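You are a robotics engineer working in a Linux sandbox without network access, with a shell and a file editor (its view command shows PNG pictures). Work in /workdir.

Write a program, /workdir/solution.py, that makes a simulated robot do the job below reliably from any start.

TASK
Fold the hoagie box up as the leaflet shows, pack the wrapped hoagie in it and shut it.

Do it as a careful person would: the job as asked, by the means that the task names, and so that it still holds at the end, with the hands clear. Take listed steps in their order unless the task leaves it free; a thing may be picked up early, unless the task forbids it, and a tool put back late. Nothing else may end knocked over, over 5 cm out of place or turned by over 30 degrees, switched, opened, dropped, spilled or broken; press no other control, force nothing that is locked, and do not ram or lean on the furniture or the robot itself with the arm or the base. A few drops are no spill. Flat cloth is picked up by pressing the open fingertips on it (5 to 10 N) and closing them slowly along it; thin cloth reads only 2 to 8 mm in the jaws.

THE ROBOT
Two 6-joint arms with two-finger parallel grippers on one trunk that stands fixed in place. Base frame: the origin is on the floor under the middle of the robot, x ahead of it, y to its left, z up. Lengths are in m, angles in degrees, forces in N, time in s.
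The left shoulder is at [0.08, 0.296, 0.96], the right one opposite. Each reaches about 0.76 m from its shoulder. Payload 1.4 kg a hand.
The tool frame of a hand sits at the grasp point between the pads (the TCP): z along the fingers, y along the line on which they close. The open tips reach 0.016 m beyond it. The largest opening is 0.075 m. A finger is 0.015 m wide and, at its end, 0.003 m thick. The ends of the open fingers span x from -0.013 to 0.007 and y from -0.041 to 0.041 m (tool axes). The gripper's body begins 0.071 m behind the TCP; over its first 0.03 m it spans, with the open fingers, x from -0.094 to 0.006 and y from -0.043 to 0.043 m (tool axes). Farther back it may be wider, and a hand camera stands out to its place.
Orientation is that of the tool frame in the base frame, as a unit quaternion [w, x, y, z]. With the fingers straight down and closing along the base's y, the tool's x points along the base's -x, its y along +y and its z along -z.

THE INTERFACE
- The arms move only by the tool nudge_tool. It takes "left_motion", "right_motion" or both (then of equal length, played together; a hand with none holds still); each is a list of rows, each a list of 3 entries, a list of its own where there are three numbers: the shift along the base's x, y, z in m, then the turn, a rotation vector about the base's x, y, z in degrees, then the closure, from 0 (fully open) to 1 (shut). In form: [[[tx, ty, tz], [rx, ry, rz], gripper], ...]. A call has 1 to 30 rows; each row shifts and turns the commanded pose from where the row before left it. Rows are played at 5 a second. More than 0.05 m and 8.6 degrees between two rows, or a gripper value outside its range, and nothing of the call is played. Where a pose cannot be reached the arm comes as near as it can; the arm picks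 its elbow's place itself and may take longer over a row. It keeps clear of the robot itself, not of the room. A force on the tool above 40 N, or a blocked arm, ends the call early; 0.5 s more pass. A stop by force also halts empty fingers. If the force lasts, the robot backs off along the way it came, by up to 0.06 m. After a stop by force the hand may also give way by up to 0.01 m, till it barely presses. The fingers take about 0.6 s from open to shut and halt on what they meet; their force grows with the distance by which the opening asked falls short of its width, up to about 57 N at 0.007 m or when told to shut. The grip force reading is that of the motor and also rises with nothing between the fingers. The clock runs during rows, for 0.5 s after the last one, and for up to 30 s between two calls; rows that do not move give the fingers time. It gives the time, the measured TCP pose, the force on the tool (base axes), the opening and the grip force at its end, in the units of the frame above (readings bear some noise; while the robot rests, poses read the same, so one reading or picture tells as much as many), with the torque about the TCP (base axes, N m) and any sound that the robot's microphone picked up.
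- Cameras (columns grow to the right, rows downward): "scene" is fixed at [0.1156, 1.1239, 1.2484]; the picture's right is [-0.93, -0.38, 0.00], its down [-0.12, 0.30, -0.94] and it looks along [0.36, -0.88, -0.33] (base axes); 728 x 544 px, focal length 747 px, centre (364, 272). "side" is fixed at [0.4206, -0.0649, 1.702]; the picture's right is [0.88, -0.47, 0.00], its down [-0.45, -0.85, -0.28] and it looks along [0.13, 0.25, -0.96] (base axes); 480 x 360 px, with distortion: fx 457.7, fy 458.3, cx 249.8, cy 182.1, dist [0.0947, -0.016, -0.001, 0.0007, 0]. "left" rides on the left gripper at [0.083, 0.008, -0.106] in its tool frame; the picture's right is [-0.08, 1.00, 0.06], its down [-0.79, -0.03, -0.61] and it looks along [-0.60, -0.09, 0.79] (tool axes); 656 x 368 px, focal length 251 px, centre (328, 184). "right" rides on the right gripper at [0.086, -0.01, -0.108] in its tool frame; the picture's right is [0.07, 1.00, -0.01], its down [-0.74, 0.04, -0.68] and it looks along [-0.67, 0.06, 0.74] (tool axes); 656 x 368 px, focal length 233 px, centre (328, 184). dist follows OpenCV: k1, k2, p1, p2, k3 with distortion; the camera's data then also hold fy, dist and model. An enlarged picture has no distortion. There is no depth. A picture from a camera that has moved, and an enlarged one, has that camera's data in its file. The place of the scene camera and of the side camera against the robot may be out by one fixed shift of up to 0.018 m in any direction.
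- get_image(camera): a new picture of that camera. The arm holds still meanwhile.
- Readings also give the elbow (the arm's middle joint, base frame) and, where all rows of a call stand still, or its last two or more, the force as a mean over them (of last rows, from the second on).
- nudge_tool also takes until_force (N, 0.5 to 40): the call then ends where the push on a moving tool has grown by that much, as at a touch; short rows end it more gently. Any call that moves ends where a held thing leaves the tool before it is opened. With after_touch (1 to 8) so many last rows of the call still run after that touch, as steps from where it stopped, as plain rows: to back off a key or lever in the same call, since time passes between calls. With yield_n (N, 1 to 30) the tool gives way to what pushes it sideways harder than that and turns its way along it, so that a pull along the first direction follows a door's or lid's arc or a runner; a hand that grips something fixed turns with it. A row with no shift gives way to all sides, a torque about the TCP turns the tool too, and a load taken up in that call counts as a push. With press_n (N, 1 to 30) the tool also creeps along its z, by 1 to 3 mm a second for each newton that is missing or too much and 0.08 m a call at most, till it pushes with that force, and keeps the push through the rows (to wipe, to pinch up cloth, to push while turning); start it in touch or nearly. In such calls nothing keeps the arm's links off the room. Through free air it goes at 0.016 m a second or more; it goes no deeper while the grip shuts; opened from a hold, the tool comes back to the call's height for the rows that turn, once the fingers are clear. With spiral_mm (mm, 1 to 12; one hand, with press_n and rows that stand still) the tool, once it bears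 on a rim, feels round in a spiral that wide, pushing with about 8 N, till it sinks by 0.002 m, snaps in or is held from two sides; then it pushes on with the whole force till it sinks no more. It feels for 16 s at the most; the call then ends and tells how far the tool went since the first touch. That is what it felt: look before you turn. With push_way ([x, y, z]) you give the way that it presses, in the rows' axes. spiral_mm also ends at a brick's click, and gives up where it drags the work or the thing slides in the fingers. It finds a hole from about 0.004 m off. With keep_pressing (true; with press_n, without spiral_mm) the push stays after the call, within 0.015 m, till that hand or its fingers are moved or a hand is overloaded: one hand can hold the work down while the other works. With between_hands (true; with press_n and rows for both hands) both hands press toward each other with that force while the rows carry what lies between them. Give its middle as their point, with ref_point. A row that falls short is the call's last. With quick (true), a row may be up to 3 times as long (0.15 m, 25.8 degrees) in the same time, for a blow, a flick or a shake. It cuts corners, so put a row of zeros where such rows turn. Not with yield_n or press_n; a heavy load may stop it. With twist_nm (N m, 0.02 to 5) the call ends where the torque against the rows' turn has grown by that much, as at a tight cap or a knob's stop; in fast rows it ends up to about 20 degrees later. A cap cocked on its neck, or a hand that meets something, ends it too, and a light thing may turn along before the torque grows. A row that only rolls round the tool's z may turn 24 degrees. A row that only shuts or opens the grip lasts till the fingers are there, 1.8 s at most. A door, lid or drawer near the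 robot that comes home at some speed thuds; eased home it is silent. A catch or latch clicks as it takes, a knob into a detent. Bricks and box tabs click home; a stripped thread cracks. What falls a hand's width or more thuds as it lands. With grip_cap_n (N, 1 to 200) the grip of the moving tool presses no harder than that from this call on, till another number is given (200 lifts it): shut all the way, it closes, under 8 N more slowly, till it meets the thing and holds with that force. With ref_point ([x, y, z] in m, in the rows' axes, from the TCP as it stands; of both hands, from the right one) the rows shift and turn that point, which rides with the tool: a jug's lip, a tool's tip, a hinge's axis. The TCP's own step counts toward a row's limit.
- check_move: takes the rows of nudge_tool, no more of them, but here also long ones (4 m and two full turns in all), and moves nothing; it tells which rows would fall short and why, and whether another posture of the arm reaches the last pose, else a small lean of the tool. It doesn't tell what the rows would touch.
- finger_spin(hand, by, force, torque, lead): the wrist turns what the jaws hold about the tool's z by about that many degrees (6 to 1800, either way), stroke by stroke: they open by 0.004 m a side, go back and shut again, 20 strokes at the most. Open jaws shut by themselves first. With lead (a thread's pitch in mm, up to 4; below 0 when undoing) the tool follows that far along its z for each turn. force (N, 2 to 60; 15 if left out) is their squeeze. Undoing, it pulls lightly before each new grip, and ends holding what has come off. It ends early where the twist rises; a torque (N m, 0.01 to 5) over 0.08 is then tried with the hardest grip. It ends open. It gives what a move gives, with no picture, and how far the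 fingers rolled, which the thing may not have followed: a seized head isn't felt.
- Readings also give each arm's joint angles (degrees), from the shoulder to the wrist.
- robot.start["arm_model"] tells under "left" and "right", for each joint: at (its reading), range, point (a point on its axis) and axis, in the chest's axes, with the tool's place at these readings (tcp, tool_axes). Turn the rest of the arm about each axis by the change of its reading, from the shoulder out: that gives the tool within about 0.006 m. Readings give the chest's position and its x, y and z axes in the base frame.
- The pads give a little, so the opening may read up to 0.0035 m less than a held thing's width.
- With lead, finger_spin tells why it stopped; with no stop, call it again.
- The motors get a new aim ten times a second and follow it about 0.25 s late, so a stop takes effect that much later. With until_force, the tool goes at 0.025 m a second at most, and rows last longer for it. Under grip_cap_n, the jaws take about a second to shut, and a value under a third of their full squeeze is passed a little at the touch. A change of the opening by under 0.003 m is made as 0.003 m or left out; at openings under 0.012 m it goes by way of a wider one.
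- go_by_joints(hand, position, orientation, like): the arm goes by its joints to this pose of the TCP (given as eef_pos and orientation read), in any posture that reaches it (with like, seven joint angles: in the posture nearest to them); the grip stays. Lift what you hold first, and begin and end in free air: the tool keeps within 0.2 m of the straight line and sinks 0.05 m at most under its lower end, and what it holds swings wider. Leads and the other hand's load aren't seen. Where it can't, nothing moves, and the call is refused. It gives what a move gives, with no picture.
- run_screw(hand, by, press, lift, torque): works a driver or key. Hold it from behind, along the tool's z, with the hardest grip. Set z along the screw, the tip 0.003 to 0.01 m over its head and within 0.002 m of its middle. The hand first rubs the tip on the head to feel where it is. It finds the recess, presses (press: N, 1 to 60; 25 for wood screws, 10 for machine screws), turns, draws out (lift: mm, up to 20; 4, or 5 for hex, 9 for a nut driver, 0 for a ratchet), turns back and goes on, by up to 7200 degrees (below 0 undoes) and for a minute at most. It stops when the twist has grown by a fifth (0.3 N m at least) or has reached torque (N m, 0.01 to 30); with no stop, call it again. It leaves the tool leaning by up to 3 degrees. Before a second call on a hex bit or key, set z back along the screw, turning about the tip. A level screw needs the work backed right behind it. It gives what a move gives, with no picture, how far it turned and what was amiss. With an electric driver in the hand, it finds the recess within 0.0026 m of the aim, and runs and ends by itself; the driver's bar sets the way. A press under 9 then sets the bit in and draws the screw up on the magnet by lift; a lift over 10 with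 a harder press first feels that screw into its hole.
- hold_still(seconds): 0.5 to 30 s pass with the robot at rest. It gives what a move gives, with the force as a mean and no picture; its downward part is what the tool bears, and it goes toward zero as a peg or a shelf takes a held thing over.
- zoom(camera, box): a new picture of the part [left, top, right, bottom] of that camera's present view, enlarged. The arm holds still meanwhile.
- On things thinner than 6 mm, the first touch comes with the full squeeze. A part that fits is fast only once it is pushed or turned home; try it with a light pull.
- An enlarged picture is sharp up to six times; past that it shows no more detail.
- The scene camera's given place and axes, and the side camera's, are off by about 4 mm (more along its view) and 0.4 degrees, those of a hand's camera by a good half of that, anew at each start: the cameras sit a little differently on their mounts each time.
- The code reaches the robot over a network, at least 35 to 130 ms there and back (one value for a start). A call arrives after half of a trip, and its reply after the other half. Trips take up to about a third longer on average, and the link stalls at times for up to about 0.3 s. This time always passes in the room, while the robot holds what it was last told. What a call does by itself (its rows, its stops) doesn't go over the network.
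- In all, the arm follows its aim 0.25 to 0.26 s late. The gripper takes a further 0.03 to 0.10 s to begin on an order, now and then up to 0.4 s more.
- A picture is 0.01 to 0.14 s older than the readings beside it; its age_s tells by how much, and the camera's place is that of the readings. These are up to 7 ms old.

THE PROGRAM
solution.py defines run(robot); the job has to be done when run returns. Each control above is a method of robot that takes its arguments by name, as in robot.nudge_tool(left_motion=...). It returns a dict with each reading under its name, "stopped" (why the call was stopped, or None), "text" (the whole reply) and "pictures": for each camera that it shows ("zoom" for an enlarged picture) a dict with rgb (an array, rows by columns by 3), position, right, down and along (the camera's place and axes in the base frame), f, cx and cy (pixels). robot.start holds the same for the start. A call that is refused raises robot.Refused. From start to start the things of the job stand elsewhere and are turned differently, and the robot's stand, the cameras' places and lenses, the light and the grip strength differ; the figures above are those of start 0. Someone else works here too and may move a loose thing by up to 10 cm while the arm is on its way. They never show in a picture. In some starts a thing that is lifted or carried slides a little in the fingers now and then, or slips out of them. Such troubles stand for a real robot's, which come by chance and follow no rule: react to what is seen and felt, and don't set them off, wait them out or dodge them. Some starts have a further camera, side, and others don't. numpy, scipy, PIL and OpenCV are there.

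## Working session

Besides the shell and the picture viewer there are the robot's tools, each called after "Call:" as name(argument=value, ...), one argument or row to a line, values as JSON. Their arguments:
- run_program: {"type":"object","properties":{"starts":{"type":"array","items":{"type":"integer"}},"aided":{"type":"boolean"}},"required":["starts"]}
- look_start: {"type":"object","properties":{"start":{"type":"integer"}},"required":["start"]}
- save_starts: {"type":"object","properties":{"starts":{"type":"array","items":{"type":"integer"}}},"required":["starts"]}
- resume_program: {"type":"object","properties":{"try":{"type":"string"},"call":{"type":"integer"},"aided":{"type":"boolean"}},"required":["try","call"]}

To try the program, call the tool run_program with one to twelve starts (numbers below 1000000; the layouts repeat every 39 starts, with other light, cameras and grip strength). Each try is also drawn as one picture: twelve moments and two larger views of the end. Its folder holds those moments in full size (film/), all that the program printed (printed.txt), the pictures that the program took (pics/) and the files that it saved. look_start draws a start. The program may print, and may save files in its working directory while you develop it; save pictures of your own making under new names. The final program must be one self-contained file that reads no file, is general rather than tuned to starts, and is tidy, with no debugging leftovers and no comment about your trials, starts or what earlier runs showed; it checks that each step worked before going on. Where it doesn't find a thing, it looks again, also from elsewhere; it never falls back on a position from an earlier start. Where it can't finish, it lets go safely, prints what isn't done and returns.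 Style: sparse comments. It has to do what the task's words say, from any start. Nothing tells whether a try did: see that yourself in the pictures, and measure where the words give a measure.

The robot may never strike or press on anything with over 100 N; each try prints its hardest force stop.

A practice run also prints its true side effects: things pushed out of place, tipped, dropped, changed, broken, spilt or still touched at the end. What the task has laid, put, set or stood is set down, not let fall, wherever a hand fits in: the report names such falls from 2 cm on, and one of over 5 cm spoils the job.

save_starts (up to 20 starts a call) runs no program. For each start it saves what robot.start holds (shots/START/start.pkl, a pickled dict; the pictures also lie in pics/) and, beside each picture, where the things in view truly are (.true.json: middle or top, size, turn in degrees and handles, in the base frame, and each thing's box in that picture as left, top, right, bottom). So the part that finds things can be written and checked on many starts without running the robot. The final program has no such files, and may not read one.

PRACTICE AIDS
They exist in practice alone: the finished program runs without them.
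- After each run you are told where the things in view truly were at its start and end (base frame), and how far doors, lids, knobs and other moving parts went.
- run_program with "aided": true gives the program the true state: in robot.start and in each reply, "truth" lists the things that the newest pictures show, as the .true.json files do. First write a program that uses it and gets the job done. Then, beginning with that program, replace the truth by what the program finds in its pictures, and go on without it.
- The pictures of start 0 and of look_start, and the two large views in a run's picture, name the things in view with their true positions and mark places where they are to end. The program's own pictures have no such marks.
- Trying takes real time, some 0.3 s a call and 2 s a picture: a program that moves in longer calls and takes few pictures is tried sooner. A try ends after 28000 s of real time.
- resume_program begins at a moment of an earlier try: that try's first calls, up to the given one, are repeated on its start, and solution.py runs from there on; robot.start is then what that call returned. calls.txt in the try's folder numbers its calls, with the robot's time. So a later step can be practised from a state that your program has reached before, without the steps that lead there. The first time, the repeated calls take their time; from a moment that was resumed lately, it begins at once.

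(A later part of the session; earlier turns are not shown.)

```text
truly, at the end (base frame, m): hoagie box middle [0.393, -0.006, 0.747], turned -86.0 degrees; wrapped hoagie middle [0.392, -0.006, 0.771], turned 91.0 degrees; hoagie box inside top [0.397, -0.006, 0.749], turned -86.0 degrees; hoagie box right wall top middle [0.4, -0.119, 0.809], turned to 80.3 degrees (shut 90.0, open 0.0); hoagie box left wall top middle [0.385, 0.106, 0.809], turned to 80.9 degrees (shut 90.0, open 0.0); hoagie box left outer wall middle [0.385, 0.11, 0.778], turned to 89.6 degrees (shut 90.0, open 0.0); hoagie box left front ear middle [0.355, 0.104, 0.777], turned to 89.5 degrees (shut 90.0, open 0.0); hoagie box right outer wall middle [0.401, -0.122, 0.778], turned to 89.6 degrees (shut 90.0, open 0.0); hoagie box right front ear middle [0.371, -0.121, 0.777], turned to 89.5 degrees (shut 90.0, open 0.0); hoagie box left inner wall middle [0.385, 0.102, 0.779], turned to 98.3 degrees (shut 90.0, open 0.0); hoagie box right inner wall middle [0.4, -0.115, 0.779], turned to 98.9 degrees (shut 90.0, open 0.0); hoagie box right lid wing middle [0.401, -0.109, 0.784], turned to 94.6 degrees (shut 90.0, open 0.0); hoagie box left lid wing middle [0.387, 0.097, 0.784], turned to 93.5 degrees (shut 90.0, open 0.0); hoagie box right back ear middle [0.429, -0.117, 0.776], turned to 89.5 degrees (shut 90.0, open 0.0); hoagie box left back ear middle [0.414, 0.108, 0.776], turned to 89.5 degrees (shut 90.0, open 0.0); hoagie box lid middle [0.393, -0.006, 0.806], turned to 91.5 degrees (shut 90.0, open 0.0)
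truly, parts that move: hoagie box left outer wall turns from 90 (shut) to 0 (open) degrees: -0 at the start, -7.4 to 90.2 on the way, 89.6 at the end; hoagie box left front ear turns from 90 (shut) to 0 (open) degrees: -0 at the start, -0 to 152.3 on the way, 89.5 at the end; hoagie box left wall top turns from 90 (shut) to 0 (open) degrees: 0 at the start, -0.1 to 87.2 on the way, 80.9 at the end; hoagie box left inner wall turns from 90 (shut) to 0 (open) degrees: 0 at the start, 0 to 109.3 on the way, 98.3 at the end; hoagie box left back ear turns from 90 (shut) to 0 (open) degrees: 0 at the start, -77.4 to 145.4 on the way, 89.5 at the end; hoagie box front wall turns from 90 (shut) to 0 (open) degrees: -0 at the start, -6.7 to 106.9 on the way, 89.3 at the end; hoagie box back wall turns from 90 (shut) to 0 (open) degrees: -0 at the start, -0.5 to 160.7 on the way, 91.1 at the end; hoagie box left lid wing turns from 90 (shut) to 0 (open) degrees: 0 at the start, -13.6 to 162.3 on the way, 93.5 at the end
The box is folded, packed and shut.

start 320: the program ran to its end; ended at 745 s after 548 calls; force stops 0; side effects: none; picture: runs/112_start320/film.png
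truly, at the start (base frame, m): hoagie box middle [0.441, 0.307, 0.736], turned -125.0 degrees; wrapped hoagie middle [0.677, 0.005, 0.757], turned -2.0 degrees; hoagie box inside top [0.445, 0.304, 0.737], turned -125.0 degrees; hoagie box right front ear middle [0.297, 0.243, 0.736], turned to -0.0 degrees (shut 90.0, open 0.0); hoagie box front wall middle [0.374, 0.355, 0.736], turned to -0.0 degrees (shut 90.0, open 0.0); hoagie box right outer wall middle [0.357, 0.187, 0.736], turned to -0.0 degrees (shut 90.0, open 0.0); hoagie box right wall top middle [0.337, 0.159, 0.736], turned to 0.0 degrees (shut 90.0, open 0.0); hoagie box right inner wall middle [0.318, 0.132, 0.736], turned to 0.0 degrees (shut 90.0, open 0.0); hoagie box right back ear middle [0.43, 0.149, 0.736], turned to 0.0 degrees (shut 90.0, open 0.0); hoagie box back wall middle [0.509, 0.259, 0.736], turned to -0.0 degrees (shut 90.0, open 0.0); hoagie box left front ear middle [0.453, 0.464, 0.736], turned to -0.0 degrees (shut 90.0, open 0.0); hoagie box left outer wall middle [0.526, 0.426, 0.736], turned to -0.0 degrees (shut 90.0, open 0.0); hoagie box right lid wing middle [0.503, 0.108, 0.736], turned to 0.0 degrees (shut 90.0, open 0.0); hoagie box left wall top middle [0.545, 0.454, 0.736], turned to 0.0 degrees (shut 90.0, open 0.0); hoagie box lid middle [0.576, 0.212, 0.736], turned to -0.0 degrees (shut 90.0, open 0.0); hoagie box left back ear middle [0.586, 0.37, 0.736], turned to 0.0 degrees (shut 90.0, open 0.0)
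truly, at the end (base frame, m): hoagie box middle [0.388, 0.007, 0.736], turned -86.0 degrees; wrapped hoagie middle [0.395, 0.013, 0.76], turned 93.0 degrees; hoagie box inside top [0.392, 0.008, 0.737], turned -86.0 degrees; hoagie box left wall top middle [0.38, 0.12, 0.797], turned to 81.0 degrees (shut 90.0, open 0.0); hoagie box right wall top middle [0.396, -0.105, 0.798], turned to 80.3 degrees (shut 90.0, open 0.0); hoagie box left outer wall middle [0.38, 0.123, 0.767], turned to 89.6 degrees (shut 90.0, open 0.0); hoagie box right outer wall middle [0.396, -0.108, 0.767], turned to 89.6 degrees (shut 90.0, open 0.0); hoagie box left front ear middle [0.351, 0.118, 0.765], turned to 89.5 degrees (shut 90.0, open 0.0); hoagie box right front ear middle [0.366, -0.107, 0.765], turned to 89.5 degrees (shut 90.0, open 0.0); hoagie box left inner wall middle [0.381, 0.116, 0.768], turned to 98.3 degrees (shut 90.0, open 0.0); hoagie box right inner wall middle [0.396, -0.101, 0.768], turned to 98.9 degrees (shut 90.0, open 0.0); hoagie box left lid wing middle [0.382, 0.11, 0.772], turned to 94.8 degrees (shut 90.0, open 0.0); hoagie box right lid wing middle [0.397, -0.094, 0.772], turned to 95.9 degrees (shut 90.0, open 0.0); hoagie box left back ear middle [0.409, 0.122, 0.765], turned to 89.5 degrees (shut 90.0, open 0.0); hoagie box right back ear middle [0.425, -0.103, 0.765], turned to 89.5 degrees (shut 90.0, open 0.0); hoagie box lid middle [0.389, 0.008, 0.795], turned to 91.5 degrees (shut 90.0, open 0.0)
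truly, parts that move: hoagie box right front ear turns from 90 (shut) to 0 (open) degrees: -0 at the start, -0 to 144.6 on the way, 89.5 at the end; hoagie box front wall turns from 90 (shut) to 0 (open) degrees: -0 at the start, -7 to 109 on the way, 89.3 at the end; hoagie box right outer wall turns from 90 (shut) to 0 (open) degrees: -0 at the start, -2.1 to 90.3 on the way, 89.6 at the end; hoagie box right wall top turns from 90 (shut) to 0 (open) degrees: 0 at the start, -2 to 98 on the way, 80.3 at the end; hoagie box right inner wall turns from 90 (shut) to 0 (open) degrees: 0 at the start, -0.2 to 109.2 on the way, 98.9 at the end; hoagie box right back ear turns from 90 (shut) to 0 (open) degrees: 0 at the start, -70.3 to 151.8 on the way, 89.5 at the end; hoagie box back wall turns from 90 (shut) to 0 (open) degrees: -0 at the start, -0.5 to 158.6 on the way, 91.1 at the end; hoagie box left front ear turns from 90 (shut) to 0 (open) degrees: -0 at the start, -0 to 149.2 on the way, 89.5 at the end
The box is folded, packed and shut.

start 322: the program ran to its end; ended at 691 s after 549 calls; force stops 0; side effects: none; picture: runs/112_start322/film.png
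truly, at the start (base frame, m): hoagie box middle [0.439, 0.093, 0.732], turned -92.0 degrees; wrapped hoagie middle [0.616, -0.139, 0.753], turned -10.0 degrees; hoagie box inside top [0.443, 0.093, 0.733], turned -92.0 degrees; hoagie box front wall middle [0.357, 0.096, 0.732], turned to -0.0 degrees (shut 90.0, open 0.0); hoagie box left front ear middle [0.362, 0.231, 0.732], turned to -0.0 degrees (shut 90.0, open 0.0); hoagie box left outer wall middle [0.444, 0.239, 0.732], turned to -0.0 degrees (shut 90.0, open 0.0); hoagie box right front ear middle [0.353, -0.04, 0.732], turned to -0.0 degrees (shut 90.0, open 0.0); hoagie box left wall top middle [0.445, 0.273, 0.732], turned to 0.0 degrees (shut 90.0, open 0.0); hoagie box left inner wall middle [0.446, 0.307, 0.732], turned to 0.0 degrees (shut 90.0, open 0.0); hoagie box back wall middle [0.522, 0.09, 0.732], turned to -0.0 degrees (shut 90.0, open 0.0); hoagie box right outer wall middle [0.435, -0.053, 0.732], turned to 0.0 degrees (shut 90.0, open 0.0); hoagie box left back ear middle [0.525, 0.226, 0.732], turned to 0.0 degrees (shut 90.0, open 0.0); hoagie box right wall top middle [0.433, -0.087, 0.732], turned to 0.0 degrees (shut 90.0, open 0.0); hoagie box right back ear middle [0.516, -0.045, 0.732], turned to 0.0 degrees (shut 90.0, open 0.0); hoagie box right inner wall middle [0.432, -0.12, 0.732], turned to 0.0 degrees (shut 90.0, open 0.0); hoagie box lid middle [0.604, 0.088, 0.732], turned to -0.0 degrees (shut 90.0, open 0.0)
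truly, at the end (base frame, m): hoagie box middle [0.379, -0.013, 0.732], turned -88.0 degrees; wrapped hoagie middle [0.381, -0.016, 0.756], turned 89.0 degrees; hoagie box inside top [0.383, -0.013, 0.733], turned -88.0 degrees; hoagie box right wall top middle [0.384, -0.126, 0.793], turned to 83.0 degrees (shut 90.0, open 0.0); hoagie box left wall top middle [0.374, 0.099, 0.793], turned to 81.0 degrees (shut 90.0, open 0.0); hoagie box right outer wall middle [0.384, -0.129, 0.762], turned to 89.6 degrees (shut 90.0, open 0.0); hoagie box left outer wall middle [0.374, 0.103, 0.762], turned to 89.6 degrees (shut 90.0, open 0.0); hoagie box right front ear middle [0.354, -0.127, 0.761], turned to 89.5 degrees (shut 90.0, open 0.0); hoagie box right inner wall middle [0.384, -0.122, 0.764], turned to 96.2 degrees (shut 90.0, open 0.0); hoagie box right lid wing middle [0.385, -0.116, 0.768], turned to 94.2 degrees (shut 90.0, open 0.0); hoagie box left front ear middle [0.344, 0.098, 0.761], turned to 89.5 degrees (shut 90.0, open 0.0); hoagie box left inner wall middle [0.374, 0.096, 0.764], turned to 98.2 degrees (shut 90.0, open 0.0); hoagie box left lid wing middle [0.376, 0.089, 0.768], turned to 95.9 degrees (shut 90.0, open 0.0); hoagie box right back ear middle [0.413, -0.125, 0.76], turned to 89.5 degrees (shut 90.0, open 0.0); hoagie box left back ear middle [0.403, 0.1, 0.76], turned to 89.5 degrees (shut 90.0, open 0.0); hoagie box lid middle [0.379, -0.013, 0.79], turned to 91.5 degrees (shut 90.0, open 0.0)
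truly, parts that move: hoagie box front wall turns from 90 (shut) to 0 (open) degrees: -0 at the start, -7.7 to 108.3 on the way, 89.3 at the end; hoagie box left front ear turns from 90 (shut) to 0 (open) degrees: -0 at the start, -0 to 147.4 on the way, 89.5 at the end; hoagie box left outer wall turns from 90 (shut) to 0 (open) degrees: -0 at the start, -7.2 to 90.4 on the way, 89.6 at the end; hoagie box right front ear turns from 90 (shut) to 0 (open) degrees: -0 at the start, -0 to 148.8 on the way, 89.5 at the end; hoagie box left wall top turns from 90 (shut) to 0 (open) degrees: 0 at the start, -2.3 to 91.4 on the way, 81 at the end; hoagie box left inner wall turns from 90 (shut) to 0 (open) degrees: 0 at the start, 0 to 109.1 on the way, 98.2 at the end; hoagie box back wall turns from 90 (shut) to 0 (open) degrees: -0 at the start, -1.4 to 160.6 on the way, 91.2 at the end; hoagie box right outer wall turns from 90 (shut) to 0 (open) degrees: 0 at the start, -3.5 to 90.4 on the way, 89.6 at the end
The box is folded, packed and shut.

start 324: the program ran to its end; ended at 691 s after 547 calls; force stops 0; side effects: none; picture: runs/112_start324/film.png
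truly, at the start (base frame, m): hoagie box middle [0.344, 0.046, 0.736], turned -77.0 degrees; wrapped hoagie middle [0.515, -0.209, 0.757], turned 11.0 degrees; hoagie box inside top [0.348, 0.047, 0.738], turned -77.0 degrees; hoagie box left back ear middle [0.393, 0.197, 0.736], turned to 0.0 degrees (shut 90.0, open 0.0); hoagie box left outer wall middle [0.311, 0.189, 0.736], turned to -0.0 degrees (shut 90.0, open 0.0); hoagie box left wall top middle [0.304, 0.222, 0.736], turned to 0.0 degrees (shut 90.0, open 0.0); hoagie box back wall middle [0.425, 0.065, 0.736], turned to -0.0 degrees (shut 90.0, open 0.0); hoagie box left inner wall middle [0.296, 0.255, 0.736], turned to 0.0 degrees (shut 90.0, open 0.0); hoagie box left front ear middle [0.234, 0.16, 0.736], turned to -0.0 degrees (shut 90.0, open 0.0); hoagie box left lid wing middle [0.476, 0.207, 0.736], turned to 0.0 degrees (shut 90.0, open 0.0); hoagie box front wall middle [0.263, 0.028, 0.736], turned to -0.0 degrees (shut 90.0, open 0.0); hoagie box lid middle [0.504, 0.083, 0.736], turned to -0.0 degrees (shut 90.0, open 0.0); hoagie box tuck flap middle [0.58, 0.1, 0.736], turned to -0.0 degrees (shut 90.0, open 0.0); hoagie box right back ear middle [0.454, -0.067, 0.736], turned to 0.0 degrees (shut 90.0, open 0.0); hoagie box right outer wall middle [0.376, -0.096, 0.736], turned to 0.0 degrees (shut 90.0, open 0.0); hoagie box right lid wing middle [0.533, -0.041, 0.736], turned to 0.0 degrees (shut 90.0, open 0.0)
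truly, at the end (base frame, m): hoagie box middle [0.376, 0.011, 0.736], turned -86.0 degrees; wrapped hoagie middle [0.374, 0.01, 0.76], turned 91.0 degrees; hoagie box inside top [0.38, 0.011, 0.738], turned -86.0 degrees; hoagie box left wall top middle [0.368, 0.123, 0.798], turned to 80.4 degrees (shut 90.0, open 0.0); hoagie box right wall top middle [0.383, -0.101, 0.798], turned to 80.4 degrees (shut 90.0, open 0.0); hoagie box left outer wall middle [0.368, 0.127, 0.767], turned to 89.6 degrees (shut 90.0, open 0.0); hoagie box right outer wall middle [0.384, -0.105, 0.767], turned to 89.6 degrees (shut 90.0, open 0.0); hoagie box left front ear middle [0.338, 0.121, 0.766], turned to 89.5 degrees (shut 90.0, open 0.0); hoagie box left inner wall middle [0.368, 0.12, 0.768], turned to 98.9 degrees (shut 90.0, open 0.0); hoagie box right front ear middle [0.354, -0.103, 0.766], turned to 89.5 degrees (shut 90.0, open 0.0); hoagie box right inner wall middle [0.383, -0.098, 0.768], turned to 98.8 degrees (shut 90.0, open 0.0); hoagie box left lid wing middle [0.37, 0.111, 0.773], turned to 101.7 degrees (shut 90.0, open 0.0); hoagie box right lid wing middle [0.384, -0.091, 0.773], turned to 96.3 degrees (shut 90.0, open 0.0); hoagie box left back ear middle [0.397, 0.125, 0.765], turned to 89.5 degrees (shut 90.0, open 0.0); hoagie box right back ear middle [0.412, -0.099, 0.765], turned to 89.5 degrees (shut 90.0, open 0.0); hoagie box lid middle [0.376, 0.011, 0.795], turned to 91.5 degrees (shut 90.0, open 0.0)
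truly, parts that move: hoagie box left back ear turns from 90 (shut) to 0 (open) degrees: 0 at the start, -77.6 to 150 on the way, 89.5 at the end; hoagie box left outer wall turns from 90 (shut) to 0 (open) degrees: -0 at the start, -5.9 to 90.4 on the way, 89.6 at the end; hoagie box left wall top turns from 90 (shut) to 0 (open) degrees: 0 at the start, -1.3 to 82.1 on the way, 80.4 at the end; hoagie box back wall turns from 90 (shut) to 0 (open) degrees: -0 at the start, -0.4 to 160.8 on the way, 91.1 at the end; hoagie box left inner wall turns from 90 (shut) to 0 (open) degrees: 0 at the start, 0 to 111.1 on the way, 98.9 at the end; hoagie box left front ear turns from 90 (shut) to 0 (open) degrees: -0 at the start, -0 to 150.5 on the way, 89.5 at the end; hoagie box left lid wing turns from 90 (shut) to 0 (open) degrees: 0 at the start, -12.8 to 169.9 on the way, 101.7 at the end; hoagie box front wall turns from 90 (shut) to 0 (open) degrees: -0 at the start, -6.3 to 107.5 on the way, 89.3 at the end
The box is folded, packed and shut.

start 330: the program ran to its end; ended at 765 s after 574 calls; force stops 0; side effects: none; picture: runs/112_start330/film.png
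truly, at the start (base frame, m): hoagie box middle [0.434, 0.173, 0.748], turned -81.0 degrees; wrapped hoagie middle [0.689, -0.021, 0.769], turned 2.0 degrees; hoagie box inside top [0.438, 0.174, 0.749], turned -81.0 degrees; hoagie box left front ear middle [0.333, 0.294, 0.748], turned to -0.0 degrees (shut 90.0, open 0.0); hoagie box front wall middle [0.353, 0.16, 0.748], turned to -0.0 degrees (shut 90.0, open 0.0); hoagie box left outer wall middle [0.411, 0.318, 0.748], turned to 0.0 degrees (shut 90.0, open 0.0); hoagie box right front ear middle [0.375, 0.027, 0.748], turned to -0.0 degrees (shut 90.0, open 0.0); hoagie box left wall top middle [0.406, 0.351, 0.748], turned to 0.0 degrees (shut 90.0, open 0.0); hoagie box left inner wall middle [0.401, 0.384, 0.748], turned to 0.0 degrees (shut 90.0, open 0.0); hoagie box right inner wall middle [0.468, -0.038, 0.748], turned to 0.0 degrees (shut 90.0, open 0.0); hoagie box right wall top middle [0.463, -0.005, 0.748], turned to 0.0 degrees (shut 90.0, open 0.0); hoagie box right outer wall middle [0.457, 0.029, 0.748], turned to 0.0 degrees (shut 90.0, open 0.0); hoagie box left back ear middle [0.494, 0.32, 0.748], turned to 0.0 degrees (shut 90.0, open 0.0); hoagie box back wall middle [0.517, 0.186, 0.748], turned to -0.0 degrees (shut 90.0, open 0.0); hoagie box right back ear middle [0.536, 0.052, 0.748], turned to 0.0 degrees (shut 90.0, open 0.0); hoagie box left lid wing middle [0.577, 0.324, 0.748], turned to 0.0 degrees (shut 90.0, open 0.0)
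truly, at the end (base frame, m): hoagie box middle [0.422, 0.006, 0.748], turned -89.0 degrees; wrapped hoagie middle [0.426, 0.004, 0.772], turned 89.0 degrees; hoagie box inside top [0.426, 0.006, 0.749], turned -89.0 degrees; hoagie box right wall top middle [0.424, -0.107, 0.81], turned to 80.1 degrees (shut 90.0, open 0.0); hoagie box left wall top middle [0.42, 0.118, 0.809], turned to 81.0 degrees (shut 90.0, open 0.0); hoagie box right front ear middle [0.394, -0.107, 0.777], turned to 89.5 degrees (shut 90.0, open 0.0); hoagie box right outer wall middle [0.424, -0.11, 0.779], turned to 89.6 degrees (shut 90.0, open 0.0); hoagie box left outer wall middle [0.42, 0.122, 0.779], turned to 89.6 degrees (shut 90.0, open 0.0); hoagie box right inner wall middle [0.424, -0.103, 0.78], turned to 99.1 degrees (shut 90.0, open 0.0); hoagie box left front ear middle [0.39, 0.118, 0.777], turned to 89.5 degrees (shut 90.0, open 0.0); hoagie box right lid wing middle [0.425, -0.097, 0.784], turned to 94.9 degrees (shut 90.0, open 0.0); hoagie box left inner wall middle [0.42, 0.115, 0.78], turned to 98.3 degrees (shut 90.0, open 0.0); hoagie box left lid wing middle [0.421, 0.109, 0.784], turned to 93.9 degrees (shut 90.0, open 0.0); hoagie box right back ear middle [0.453, -0.106, 0.777], turned to 89.5 degrees (shut 90.0, open 0.0); hoagie box left back ear middle [0.449, 0.119, 0.777], turned to 89.5 degrees (shut 90.0, open 0.0); hoagie box lid middle [0.422, 0.006, 0.807], turned to 91.5 degrees (shut 90.0, open 0.0)
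truly, parts that move: hoagie box left front ear turns from 90 (shut) to 0 (open) degrees: -0 at the start, -0 to 143 on the way, 89.5 at the end; hoagie box front wall turns from 90 (shut) to 0 (open) degrees: -0 at the start, -7.7 to 108.1 on the way, 89.3 at the end; hoagie box left outer wall turns from 90 (shut) to 0 (open) degrees: 0 at the start, -8.6 to 90.4 on the way, 89.6 at the end; hoagie box right front ear turns from 90 (shut) to 0 (open) degrees: -0 at the start, -0 to 147.2 on the way, 89.5 at the end; hoagie box left wall top turns from 90 (shut) to 0 (open) degrees: 0 at the start, -1.2 to 85.2 on the way, 81 at the end; hoagie box left inner wall turns from 90 (shut) to 0 (open) degrees: 0 at the start, 0 to 110.3 on the way, 98.3 at the end; hoagie box right inner wall turns from 90 (shut) to 0 (open) degrees: 0 at the start, 0 to 108.8 on the way, 99.1 at the end; hoagie box right wall top turns from 90 (shut) to 0 (open) degrees: 0 at the start, -2 to 96.4 on the way, 80.1 at the end
The box is folded, packed and shut.

start 333: the program ran to its end; ended at 755 s after 571 calls; force stops 0; side effects: none; picture: runs/112_start333/film.png
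truly, at the start (base frame, m): hoagie box middle [0.353, 0.072, 0.736], turned -82.0 degrees; wrapped hoagie middle [0.535, -0.188, 0.757], turned -20.0 degrees; hoagie box inside top [0.357, 0.073, 0.737], turned -82.0 degrees; hoagie box right inner wall middle [0.383, -0.139, 0.736], turned to 0.0 degrees (shut 90.0, open 0.0); hoagie box right wall top middle [0.379, -0.106, 0.736], turned to 0.0 degrees (shut 90.0, open 0.0); hoagie box right outer wall middle [0.374, -0.073, 0.736], turned to 0.0 degrees (shut 90.0, open 0.0); hoagie box right front ear middle [0.292, -0.074, 0.736], turned to -0.0 degrees (shut 90.0, open 0.0); hoagie box right back ear middle [0.453, -0.05, 0.736], turned to 0.0 degrees (shut 90.0, open 0.0); hoagie box front wall middle [0.271, 0.06, 0.736], turned to -0.0 degrees (shut 90.0, open 0.0); hoagie box left front ear middle [0.253, 0.195, 0.736], turned to -0.0 degrees (shut 90.0, open 0.0); hoagie box right lid wing middle [0.534, -0.03, 0.736], turned to 0.0 degrees (shut 90.0, open 0.0); hoagie box left outer wall middle [0.332, 0.217, 0.736], turned to -0.0 degrees (shut 90.0, open 0.0); hoagie box left wall top middle [0.327, 0.251, 0.736], turned to 0.0 degrees (shut 90.0, open 0.0); hoagie box back wall middle [0.435, 0.084, 0.736], turned to -0.0 degrees (shut 90.0, open 0.0); hoagie box left back ear middle [0.415, 0.218, 0.736], turned to 0.0 degrees (shut 90.0, open 0.0); hoagie box left inner wall middle [0.323, 0.284, 0.736], turned to 0.0 degrees (shut 90.0, open 0.0)
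truly, at the end (base frame, m): hoagie box middle [0.383, 0.023, 0.736], turned -90.0 degrees; wrapped hoagie middle [0.383, 0.022, 0.76], turned 88.0 degrees; hoagie box inside top [0.387, 0.023, 0.737], turned -90.0 degrees; hoagie box right wall top middle [0.383, -0.089, 0.797], turned to 80.3 degrees (shut 90.0, open 0.0); hoagie box left wall top middle [0.382, 0.136, 0.798], turned to 78.5 degrees (shut 90.0, open 0.0); hoagie box right outer wall middle [0.383, -0.093, 0.767], turned to 89.6 degrees (shut 90.0, open 0.0); hoagie box left outer wall middle [0.382, 0.139, 0.767], turned to 89.7 degrees (shut 90.0, open 0.0); hoagie box right front ear middle [0.353, -0.089, 0.765], turned to 89.5 degrees (shut 90.0, open 0.0); hoagie box right inner wall middle [0.383, -0.086, 0.768], turned to 99.0 degrees (shut 90.0, open 0.0); hoagie box left front ear middle [0.352, 0.136, 0.765], turned to 89.5 degrees (shut 90.0, open 0.0); hoagie box left inner wall middle [0.382, 0.132, 0.768], turned to 100.7 degrees (shut 90.0, open 0.0); hoagie box right lid wing middle [0.384, -0.079, 0.772], turned to 95.0 degrees (shut 90.0, open 0.0); hoagie box left lid wing middle [0.383, 0.126, 0.772], turned to 96.0 degrees (shut 90.0, open 0.0); hoagie box right back ear middle [0.412, -0.089, 0.764], turned to 89.5 degrees (shut 90.0, open 0.0); hoagie box left back ear middle [0.411, 0.136, 0.764], turned to 89.5 degrees (shut 90.0, open 0.0); hoagie box lid middle [0.383, 0.023, 0.794], turned to 91.5 degrees (shut 90.0, open 0.0)
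truly, parts that move: hoagie box right inner wall turns from 90 (shut) to 0 (open) degrees: 0 at the start, 0 to 109.1 on the way, 99 at the end; hoagie box right wall top turns from 90 (shut) to 0 (open) degrees: 0 at the start, -0.5 to 90.9 on the way, 80.3 at the end; hoagie box right outer wall turns from 90 (shut) to 0 (open) degrees: 0 at the start, -3.6 to 89.9 on the way, 89.6 at the end; hoagie box right front ear turns from 90 (shut) to 0 (open) degrees: -0 at the start, -0 to 151 on the way, 89.5 at the end; hoagie box right back ear turns from 90 (shut) to 0 (open) degrees: 0 at the start, -76.6 to 144.9 on the way, 89.5 at the end; hoagie box front wall turns from 90 (shut) to 0 (open) degrees: -0 at the start, -4.7 to 108.7 on the way, 89.3 at the end; hoagie box left front ear turns from 90 (shut) to 0 (open) degrees: -0 at the start, -0 to 149.4 on the way, 89.5 at the end; hoagie box right lid wing turns from 90 (shut) to 0 (open) degrees: 0 at the start, -2.4 to 166.8 on the way, 95 at the end
The box is folded, packed and shut.

start 335: the program ran to its end; ended at 696 s after 543 calls; force stops 0; side effects: none; picture: runs/112_start335/film.png
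truly, at the start (base frame, m): hoagie box middle [0.388, 0.136, 0.747], turned -71.0 degrees; wrapped hoagie middle [0.651, -0.11, 0.768], turned -40.0 degrees; hoagie box inside top [0.392, 0.137, 0.748], turned -71.0 degrees; hoagie box left outer wall middle [0.339, 0.274, 0.747], turned to -0.0 degrees (shut 90.0, open 0.0); hoagie box left front ear middle [0.266, 0.237, 0.747], turned to -0.0 degrees (shut 90.0, open 0.0); hoagie box left wall top middle [0.328, 0.306, 0.747], turned to 0.0 degrees (shut 90.0, open 0.0); hoagie box left inner wall middle [0.317, 0.337, 0.747], turned to 0.0 degrees (shut 90.0, open 0.0); hoagie box left back ear middle [0.42, 0.291, 0.747], turned to 0.0 degrees (shut 90.0, open 0.0); hoagie box front wall middle [0.31, 0.109, 0.747], turned to -0.0 degrees (shut 90.0, open 0.0); hoagie box back wall middle [0.466, 0.164, 0.747], turned to -0.0 degrees (shut 90.0, open 0.0); hoagie box left lid wing middle [0.501, 0.31, 0.747], turned to 0.0 degrees (shut 90.0, open 0.0); hoagie box lid middle [0.543, 0.191, 0.747], turned to -0.0 degrees (shut 90.0, open 0.0); hoagie box right front ear middle [0.356, -0.019, 0.747], turned to -0.0 degrees (shut 90.0, open 0.0); hoagie box right outer wall middle [0.437, -0.002, 0.747], turned to -0.0 degrees (shut 90.0, open 0.0); hoagie box right back ear middle [0.51, 0.035, 0.747], turned to 0.0 degrees (shut 90.0, open 0.0); hoagie box tuck flap middle [0.617, 0.216, 0.747], turned to -0.0 degrees (shut 90.0, open 0.0)
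truly, at the end (base frame, m): hoagie box middle [0.411, 0.016, 0.747], turned -86.0 degrees; wrapped hoagie middle [0.414, 0.015, 0.771], turned 92.0 degrees; hoagie box inside top [0.415, 0.016, 0.748], turned -86.0 degrees; hoagie box right wall top middle [0.419, -0.096, 0.809], turned to 80.3 degrees (shut 90.0, open 0.0); hoagie box left wall top middle [0.402, 0.128, 0.809], turned to 80.7 degrees (shut 90.0, open 0.0); hoagie box right outer wall middle [0.42, -0.1, 0.778], turned to 89.6 degrees (shut 90.0, open 0.0); hoagie box right front ear middle [0.39, -0.098, 0.776], turned to 89.5 degrees (shut 90.0, open 0.0); hoagie box right inner wall middle [0.419, -0.093, 0.779], turned to 98.9 degrees (shut 90.0, open 0.0); hoagie box left outer wall middle [0.402, 0.132, 0.778], turned to 89.6 degrees (shut 90.0, open 0.0); hoagie box right lid wing middle [0.42, -0.086, 0.783], turned to 95.7 degrees (shut 90.0, open 0.0); hoagie box left front ear middle [0.373, 0.126, 0.776], turned to 89.5 degrees (shut 90.0, open 0.0); hoagie box left inner wall middle [0.403, 0.125, 0.779], turned to 98.6 degrees (shut 90.0, open 0.0); hoagie box left lid wing middle [0.404, 0.117, 0.784], turned to 98.5 degrees (shut 90.0, open 0.0); hoagie box right back ear middle [0.448, -0.094, 0.776], turned to 89.5 degrees (shut 90.0, open 0.0); hoagie box left back ear middle [0.431, 0.131, 0.776], turned to 89.5 degrees (shut 90.0, open 0.0); hoagie box lid middle [0.411, 0.016, 0.806], turned to 91.5 degrees (shut 90.0, open 0.0)
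truly, parts that move: hoagie box left outer wall turns from 90 (shut) to 0 (open) degrees: -0 at the start, -7.1 to 90.2 on the way, 89.6 at the end; hoagie box left front ear turns from 90 (shut) to 0 (open) degrees: -0 at the start, -0 to 148 on the way, 89.5 at the end; hoagie box left wall top turns from 90 (shut) to 0 (open) degrees: 0 at the start, -0.5 to 87.4 on the way, 80.7 at the end; hoagie box left inner wall turns from 90 (shut) to 0 (open) degrees: 0 at the start, 0 to 110.1 on the way, 98.6 at the end; hoagie box left back ear turns from 90 (shut) to 0 (open) degrees: 0 at the start, -77 to 147.5 on the way, 89.5 at the end; hoagie box front wall turns from 90 (shut) to 0 (open) degrees: -0 at the start, -6.7 to 107.7 on the way, 89.3 at the end; hoagie box back wall turns from 90 (shut) to 0 (open) degrees: -0 at the start, -0.5 to 160.6 on the way, 91.1 at the end; hoagie box left lid wing turns from 90 (shut) to 0 (open) degrees: 0 at the start, -12.7 to 167.9 on the way, 98.5 at the end
The box is folded, packed and shut.
```

```bash
cd /workdir && cmp solution.py runs/112_start335/solution.py && cmp solution.py dev/final_112.py && echo same && grep -n "open(\|truth\|pickle" solution.py; python - <<'E'
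import glob,os
from PIL import Image,ImageDraw,ImageOps
ds=sorted(glob.glob('runs/112_start*'))
M=Image.new('RGB',(3*520,4*230))
for i,d in enumerate(ds):
    l=Image.open(sorted(glob.glob(f'{d}/pics/*_left.png'))[-1]).convert('RGB').crop((160,0,372,230))
    z=Image.open(sorted(glob.glob(f'{d}/pics/*_zoom.png'))[-1]).convert('RGB').resize((308,230))
    l,z=(ImageOps.autocontrast(a,cutoff=.5,preserve_tone=True) for a in (l,z))
    ImageDraw.Draw(l).text((4,4),d[-3:],fill='yellow')
    M.paste(l,(520*(i%3),230*(i//3))); M.paste(z,(520*(i%3)+212,230*(i//3)))
M.save('/tmp/end112.png')
for d in ds:
    P=sorted(os.path.basename(f)[:-4] for f in glob.glob(f'{d}/pics/*.png')); S=set(P)
    solo=[p[:3] for p in P if p.endswith('right') and f'{int(p[:3])+1:03d}_zoom' not in S and f'{int(p[:3])-1:03d}_left' not in S and int(p[:3])>200]
    L=[l.split() for l in open(d+'/calls.txt') if l[:1].isdigit()]
    print(d[-3:],'label/lift pictures',solo,'holds at',[int(float(l[1])) for l in L if l[3].startswith('hold')],'extra text',[' '.join(l) for l in L if len(l)>4][:3])
E
```

```text
same
307 label/lift pictures ['493', '504', '519', '529', '532'] holds at [48, 127, 165, 218, 245, 292, 315, 357, 379, 461, 520, 541, 561, 595, 614, 631, 657, 717, 743] extra text []
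309 label/lift pictures ['467', '478', '482'] holds at [44, 119, 155, 207, 231, 275, 297, 337, 357, 435, 489, 506, 510, 543, 563, 579, 606, 661, 687] extra text []
310 label/lift pictures ['469', '480', '483'] holds at [44, 116, 152, 204, 229, 273, 294, 335, 355, 438, 499, 520, 553, 572, 589, 616, 675, 700] extra text []
312 label/lift pictures ['471', '481', '484'] holds at [45, 108, 144, 197, 222, 267, 289, 328, 349, 425, 477, 497, 529, 549, 565, 592, 649, 674] extra text []
314 label/lift pictures ['483', '493', '497'] holds at [47, 110, 146, 198, 223, 269, 291, 330, 351, 430, 490, 510, 543, 562, 578, 604, 662, 687] extra text []
316 label/lift pictures ['482', '492', '495'] holds at [47, 128, 167, 219, 246, 292, 315, 356, 376, 470, 523, 543, 576, 596, 614, 641, 699, 724] extra text []
320 label/lift pictures ['463', '476', '479'] holds at [48, 132, 168, 220, 245, 291, 313, 353, 375, 453, 507, 529, 533, 567, 587, 604, 631, 707, 732] extra text []
322 label/lift pictures ['475', '486', '489'] holds at [44, 114, 151, 202, 227, 269, 291, 330, 351, 431, 486, 506, 537, 557, 573, 600, 656, 680] extra text []
324 label/lift pictures ['472', '483', '486'] holds at [43, 107, 143, 194, 220, 264, 286, 327, 348, 427, 480, 501, 534, 553, 569, 596, 654, 679] extra text []
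330 label/lift pictures ['470', '482', '485', '501', '511', '514'] holds at [47, 117, 156, 210, 236, 285, 309, 351, 373, 457, 517, 540, 565, 600, 620, 637, 664, 727, 753] extra text []
333 label/lift pictures ['495', '507', '510'] holds at [45, 135, 173, 226, 253, 301, 325, 366, 388, 466, 535, 557, 591, 611, 628, 655, 718, 743] extra text []
335 label/lift pictures ['466', '475', '478'] holds at [44, 114, 151, 203, 228, 272, 293, 332, 353, 428, 487, 507, 539, 558, 574, 600, 660, 684] extra text []
```

View /tmp/end112.png

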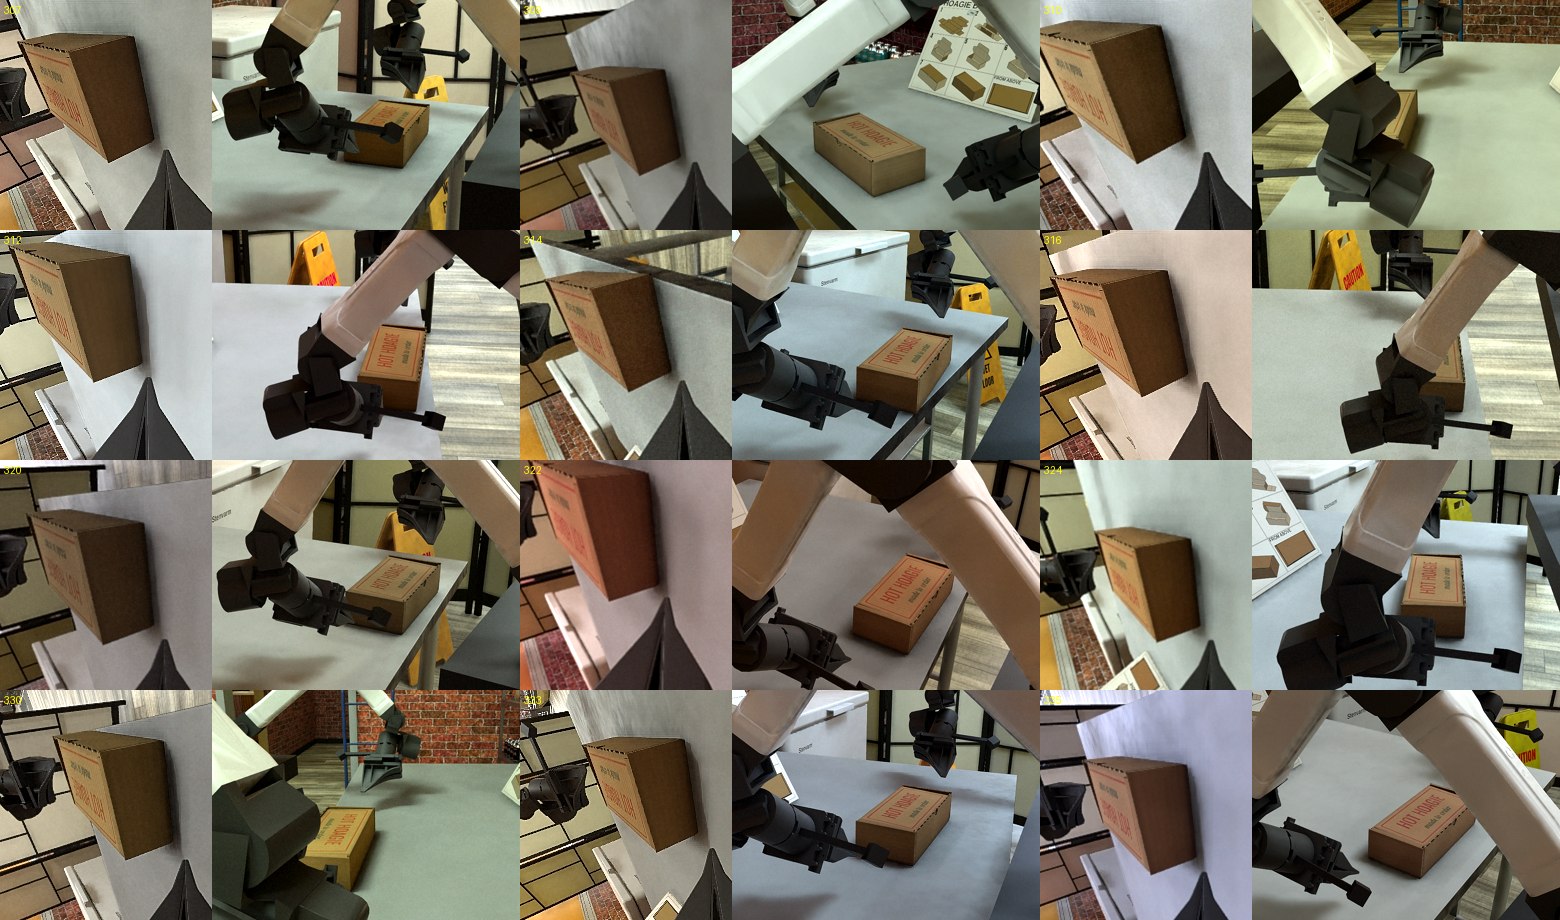

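```bash
cd /workdir && grep -n "Slipped" -B2 src/d_rig.py | cut -c1-170; awk '$2>517 && $2<535' runs/112_start307/calls.txt | awk '{printf "%s:%s:%s ", $1,$2,substr($4,1,1)}'; echo; python - <<'E'
import glob,os
from PIL import Image,ImageDraw,ImageOps
def after(s,n,c): return next(f for f in sorted(glob.glob(f'runs/112_start{s}/pics/*_{c}.png')) if int(os.path.basename(f)[:3])>=n)
rows=[[after(307,504,'right'),after(307,505,'right'),after(307,505,'zoom'),after(307,532,'right')],[after(330,482,'right'),after(330,485,'right'),after(330,486,'right'),after(330,514,'right')]]
M=Image.new('RGB',(4*380,2*214))
for i,r in enumerate(rows):
    for j,f in enumerate(r):
        im=ImageOps.autocontrast(Image.open(f).convert('RGB'),cutoff=.5,preserve_tone=True); im.thumbnail((380,214))
        ImageDraw.Draw(im).text((4,4),f.split('/')[1][-3:]+' '+os.path.basename(f),fill='yellow'); M.paste(im,(380*j,214*i))
M.save('/tmp/lift112.png')
E
```

```text
12-
13-
14:class Slipped(Failed):
--
175-    def feel_load(self):
176-        if self.carrying and self.opening(-1) < 30:
177:            raise Slipped('the hoagie slipped out of the fingers')
431:518.6:n 432:520.2:h 433:523.8:n 434:524.6:n 435:525.6:n 436:527.2:n 437:527.3:g 438:527.4:g 439:527.6:z 440:528.1:g 441:528.2:g 442:528.3:z 443:529.8:n 444:529.9:g 445:530.0:g 446:530.1:z 447:531.8:n 448:531.9:g 449:533.1:n 450:534.0:n 451:534.8:n 452:534.9:g 
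```

View /tmp/lift112.png

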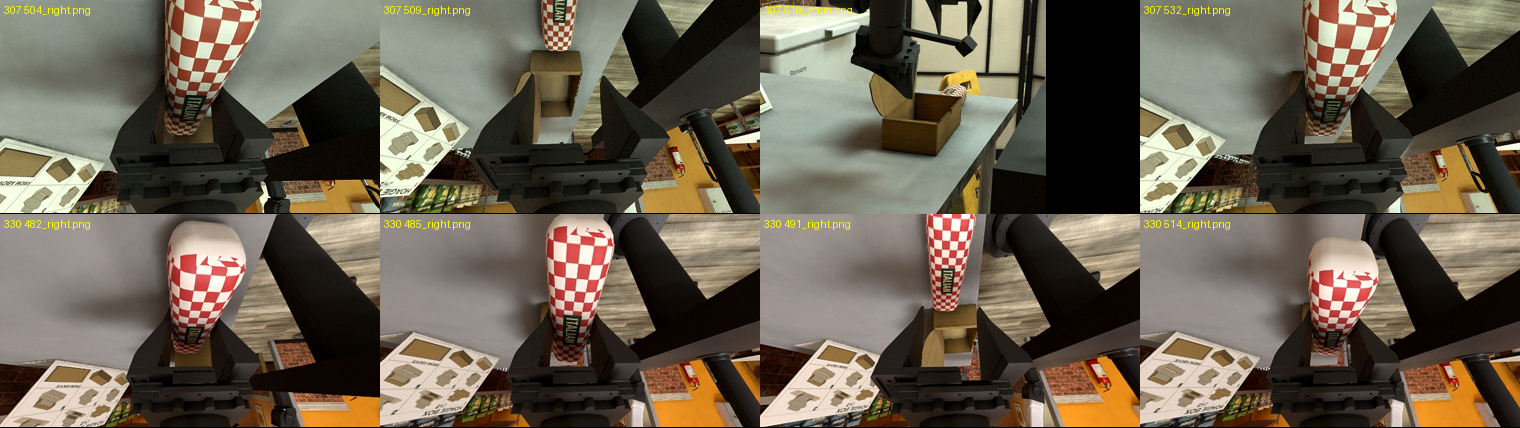

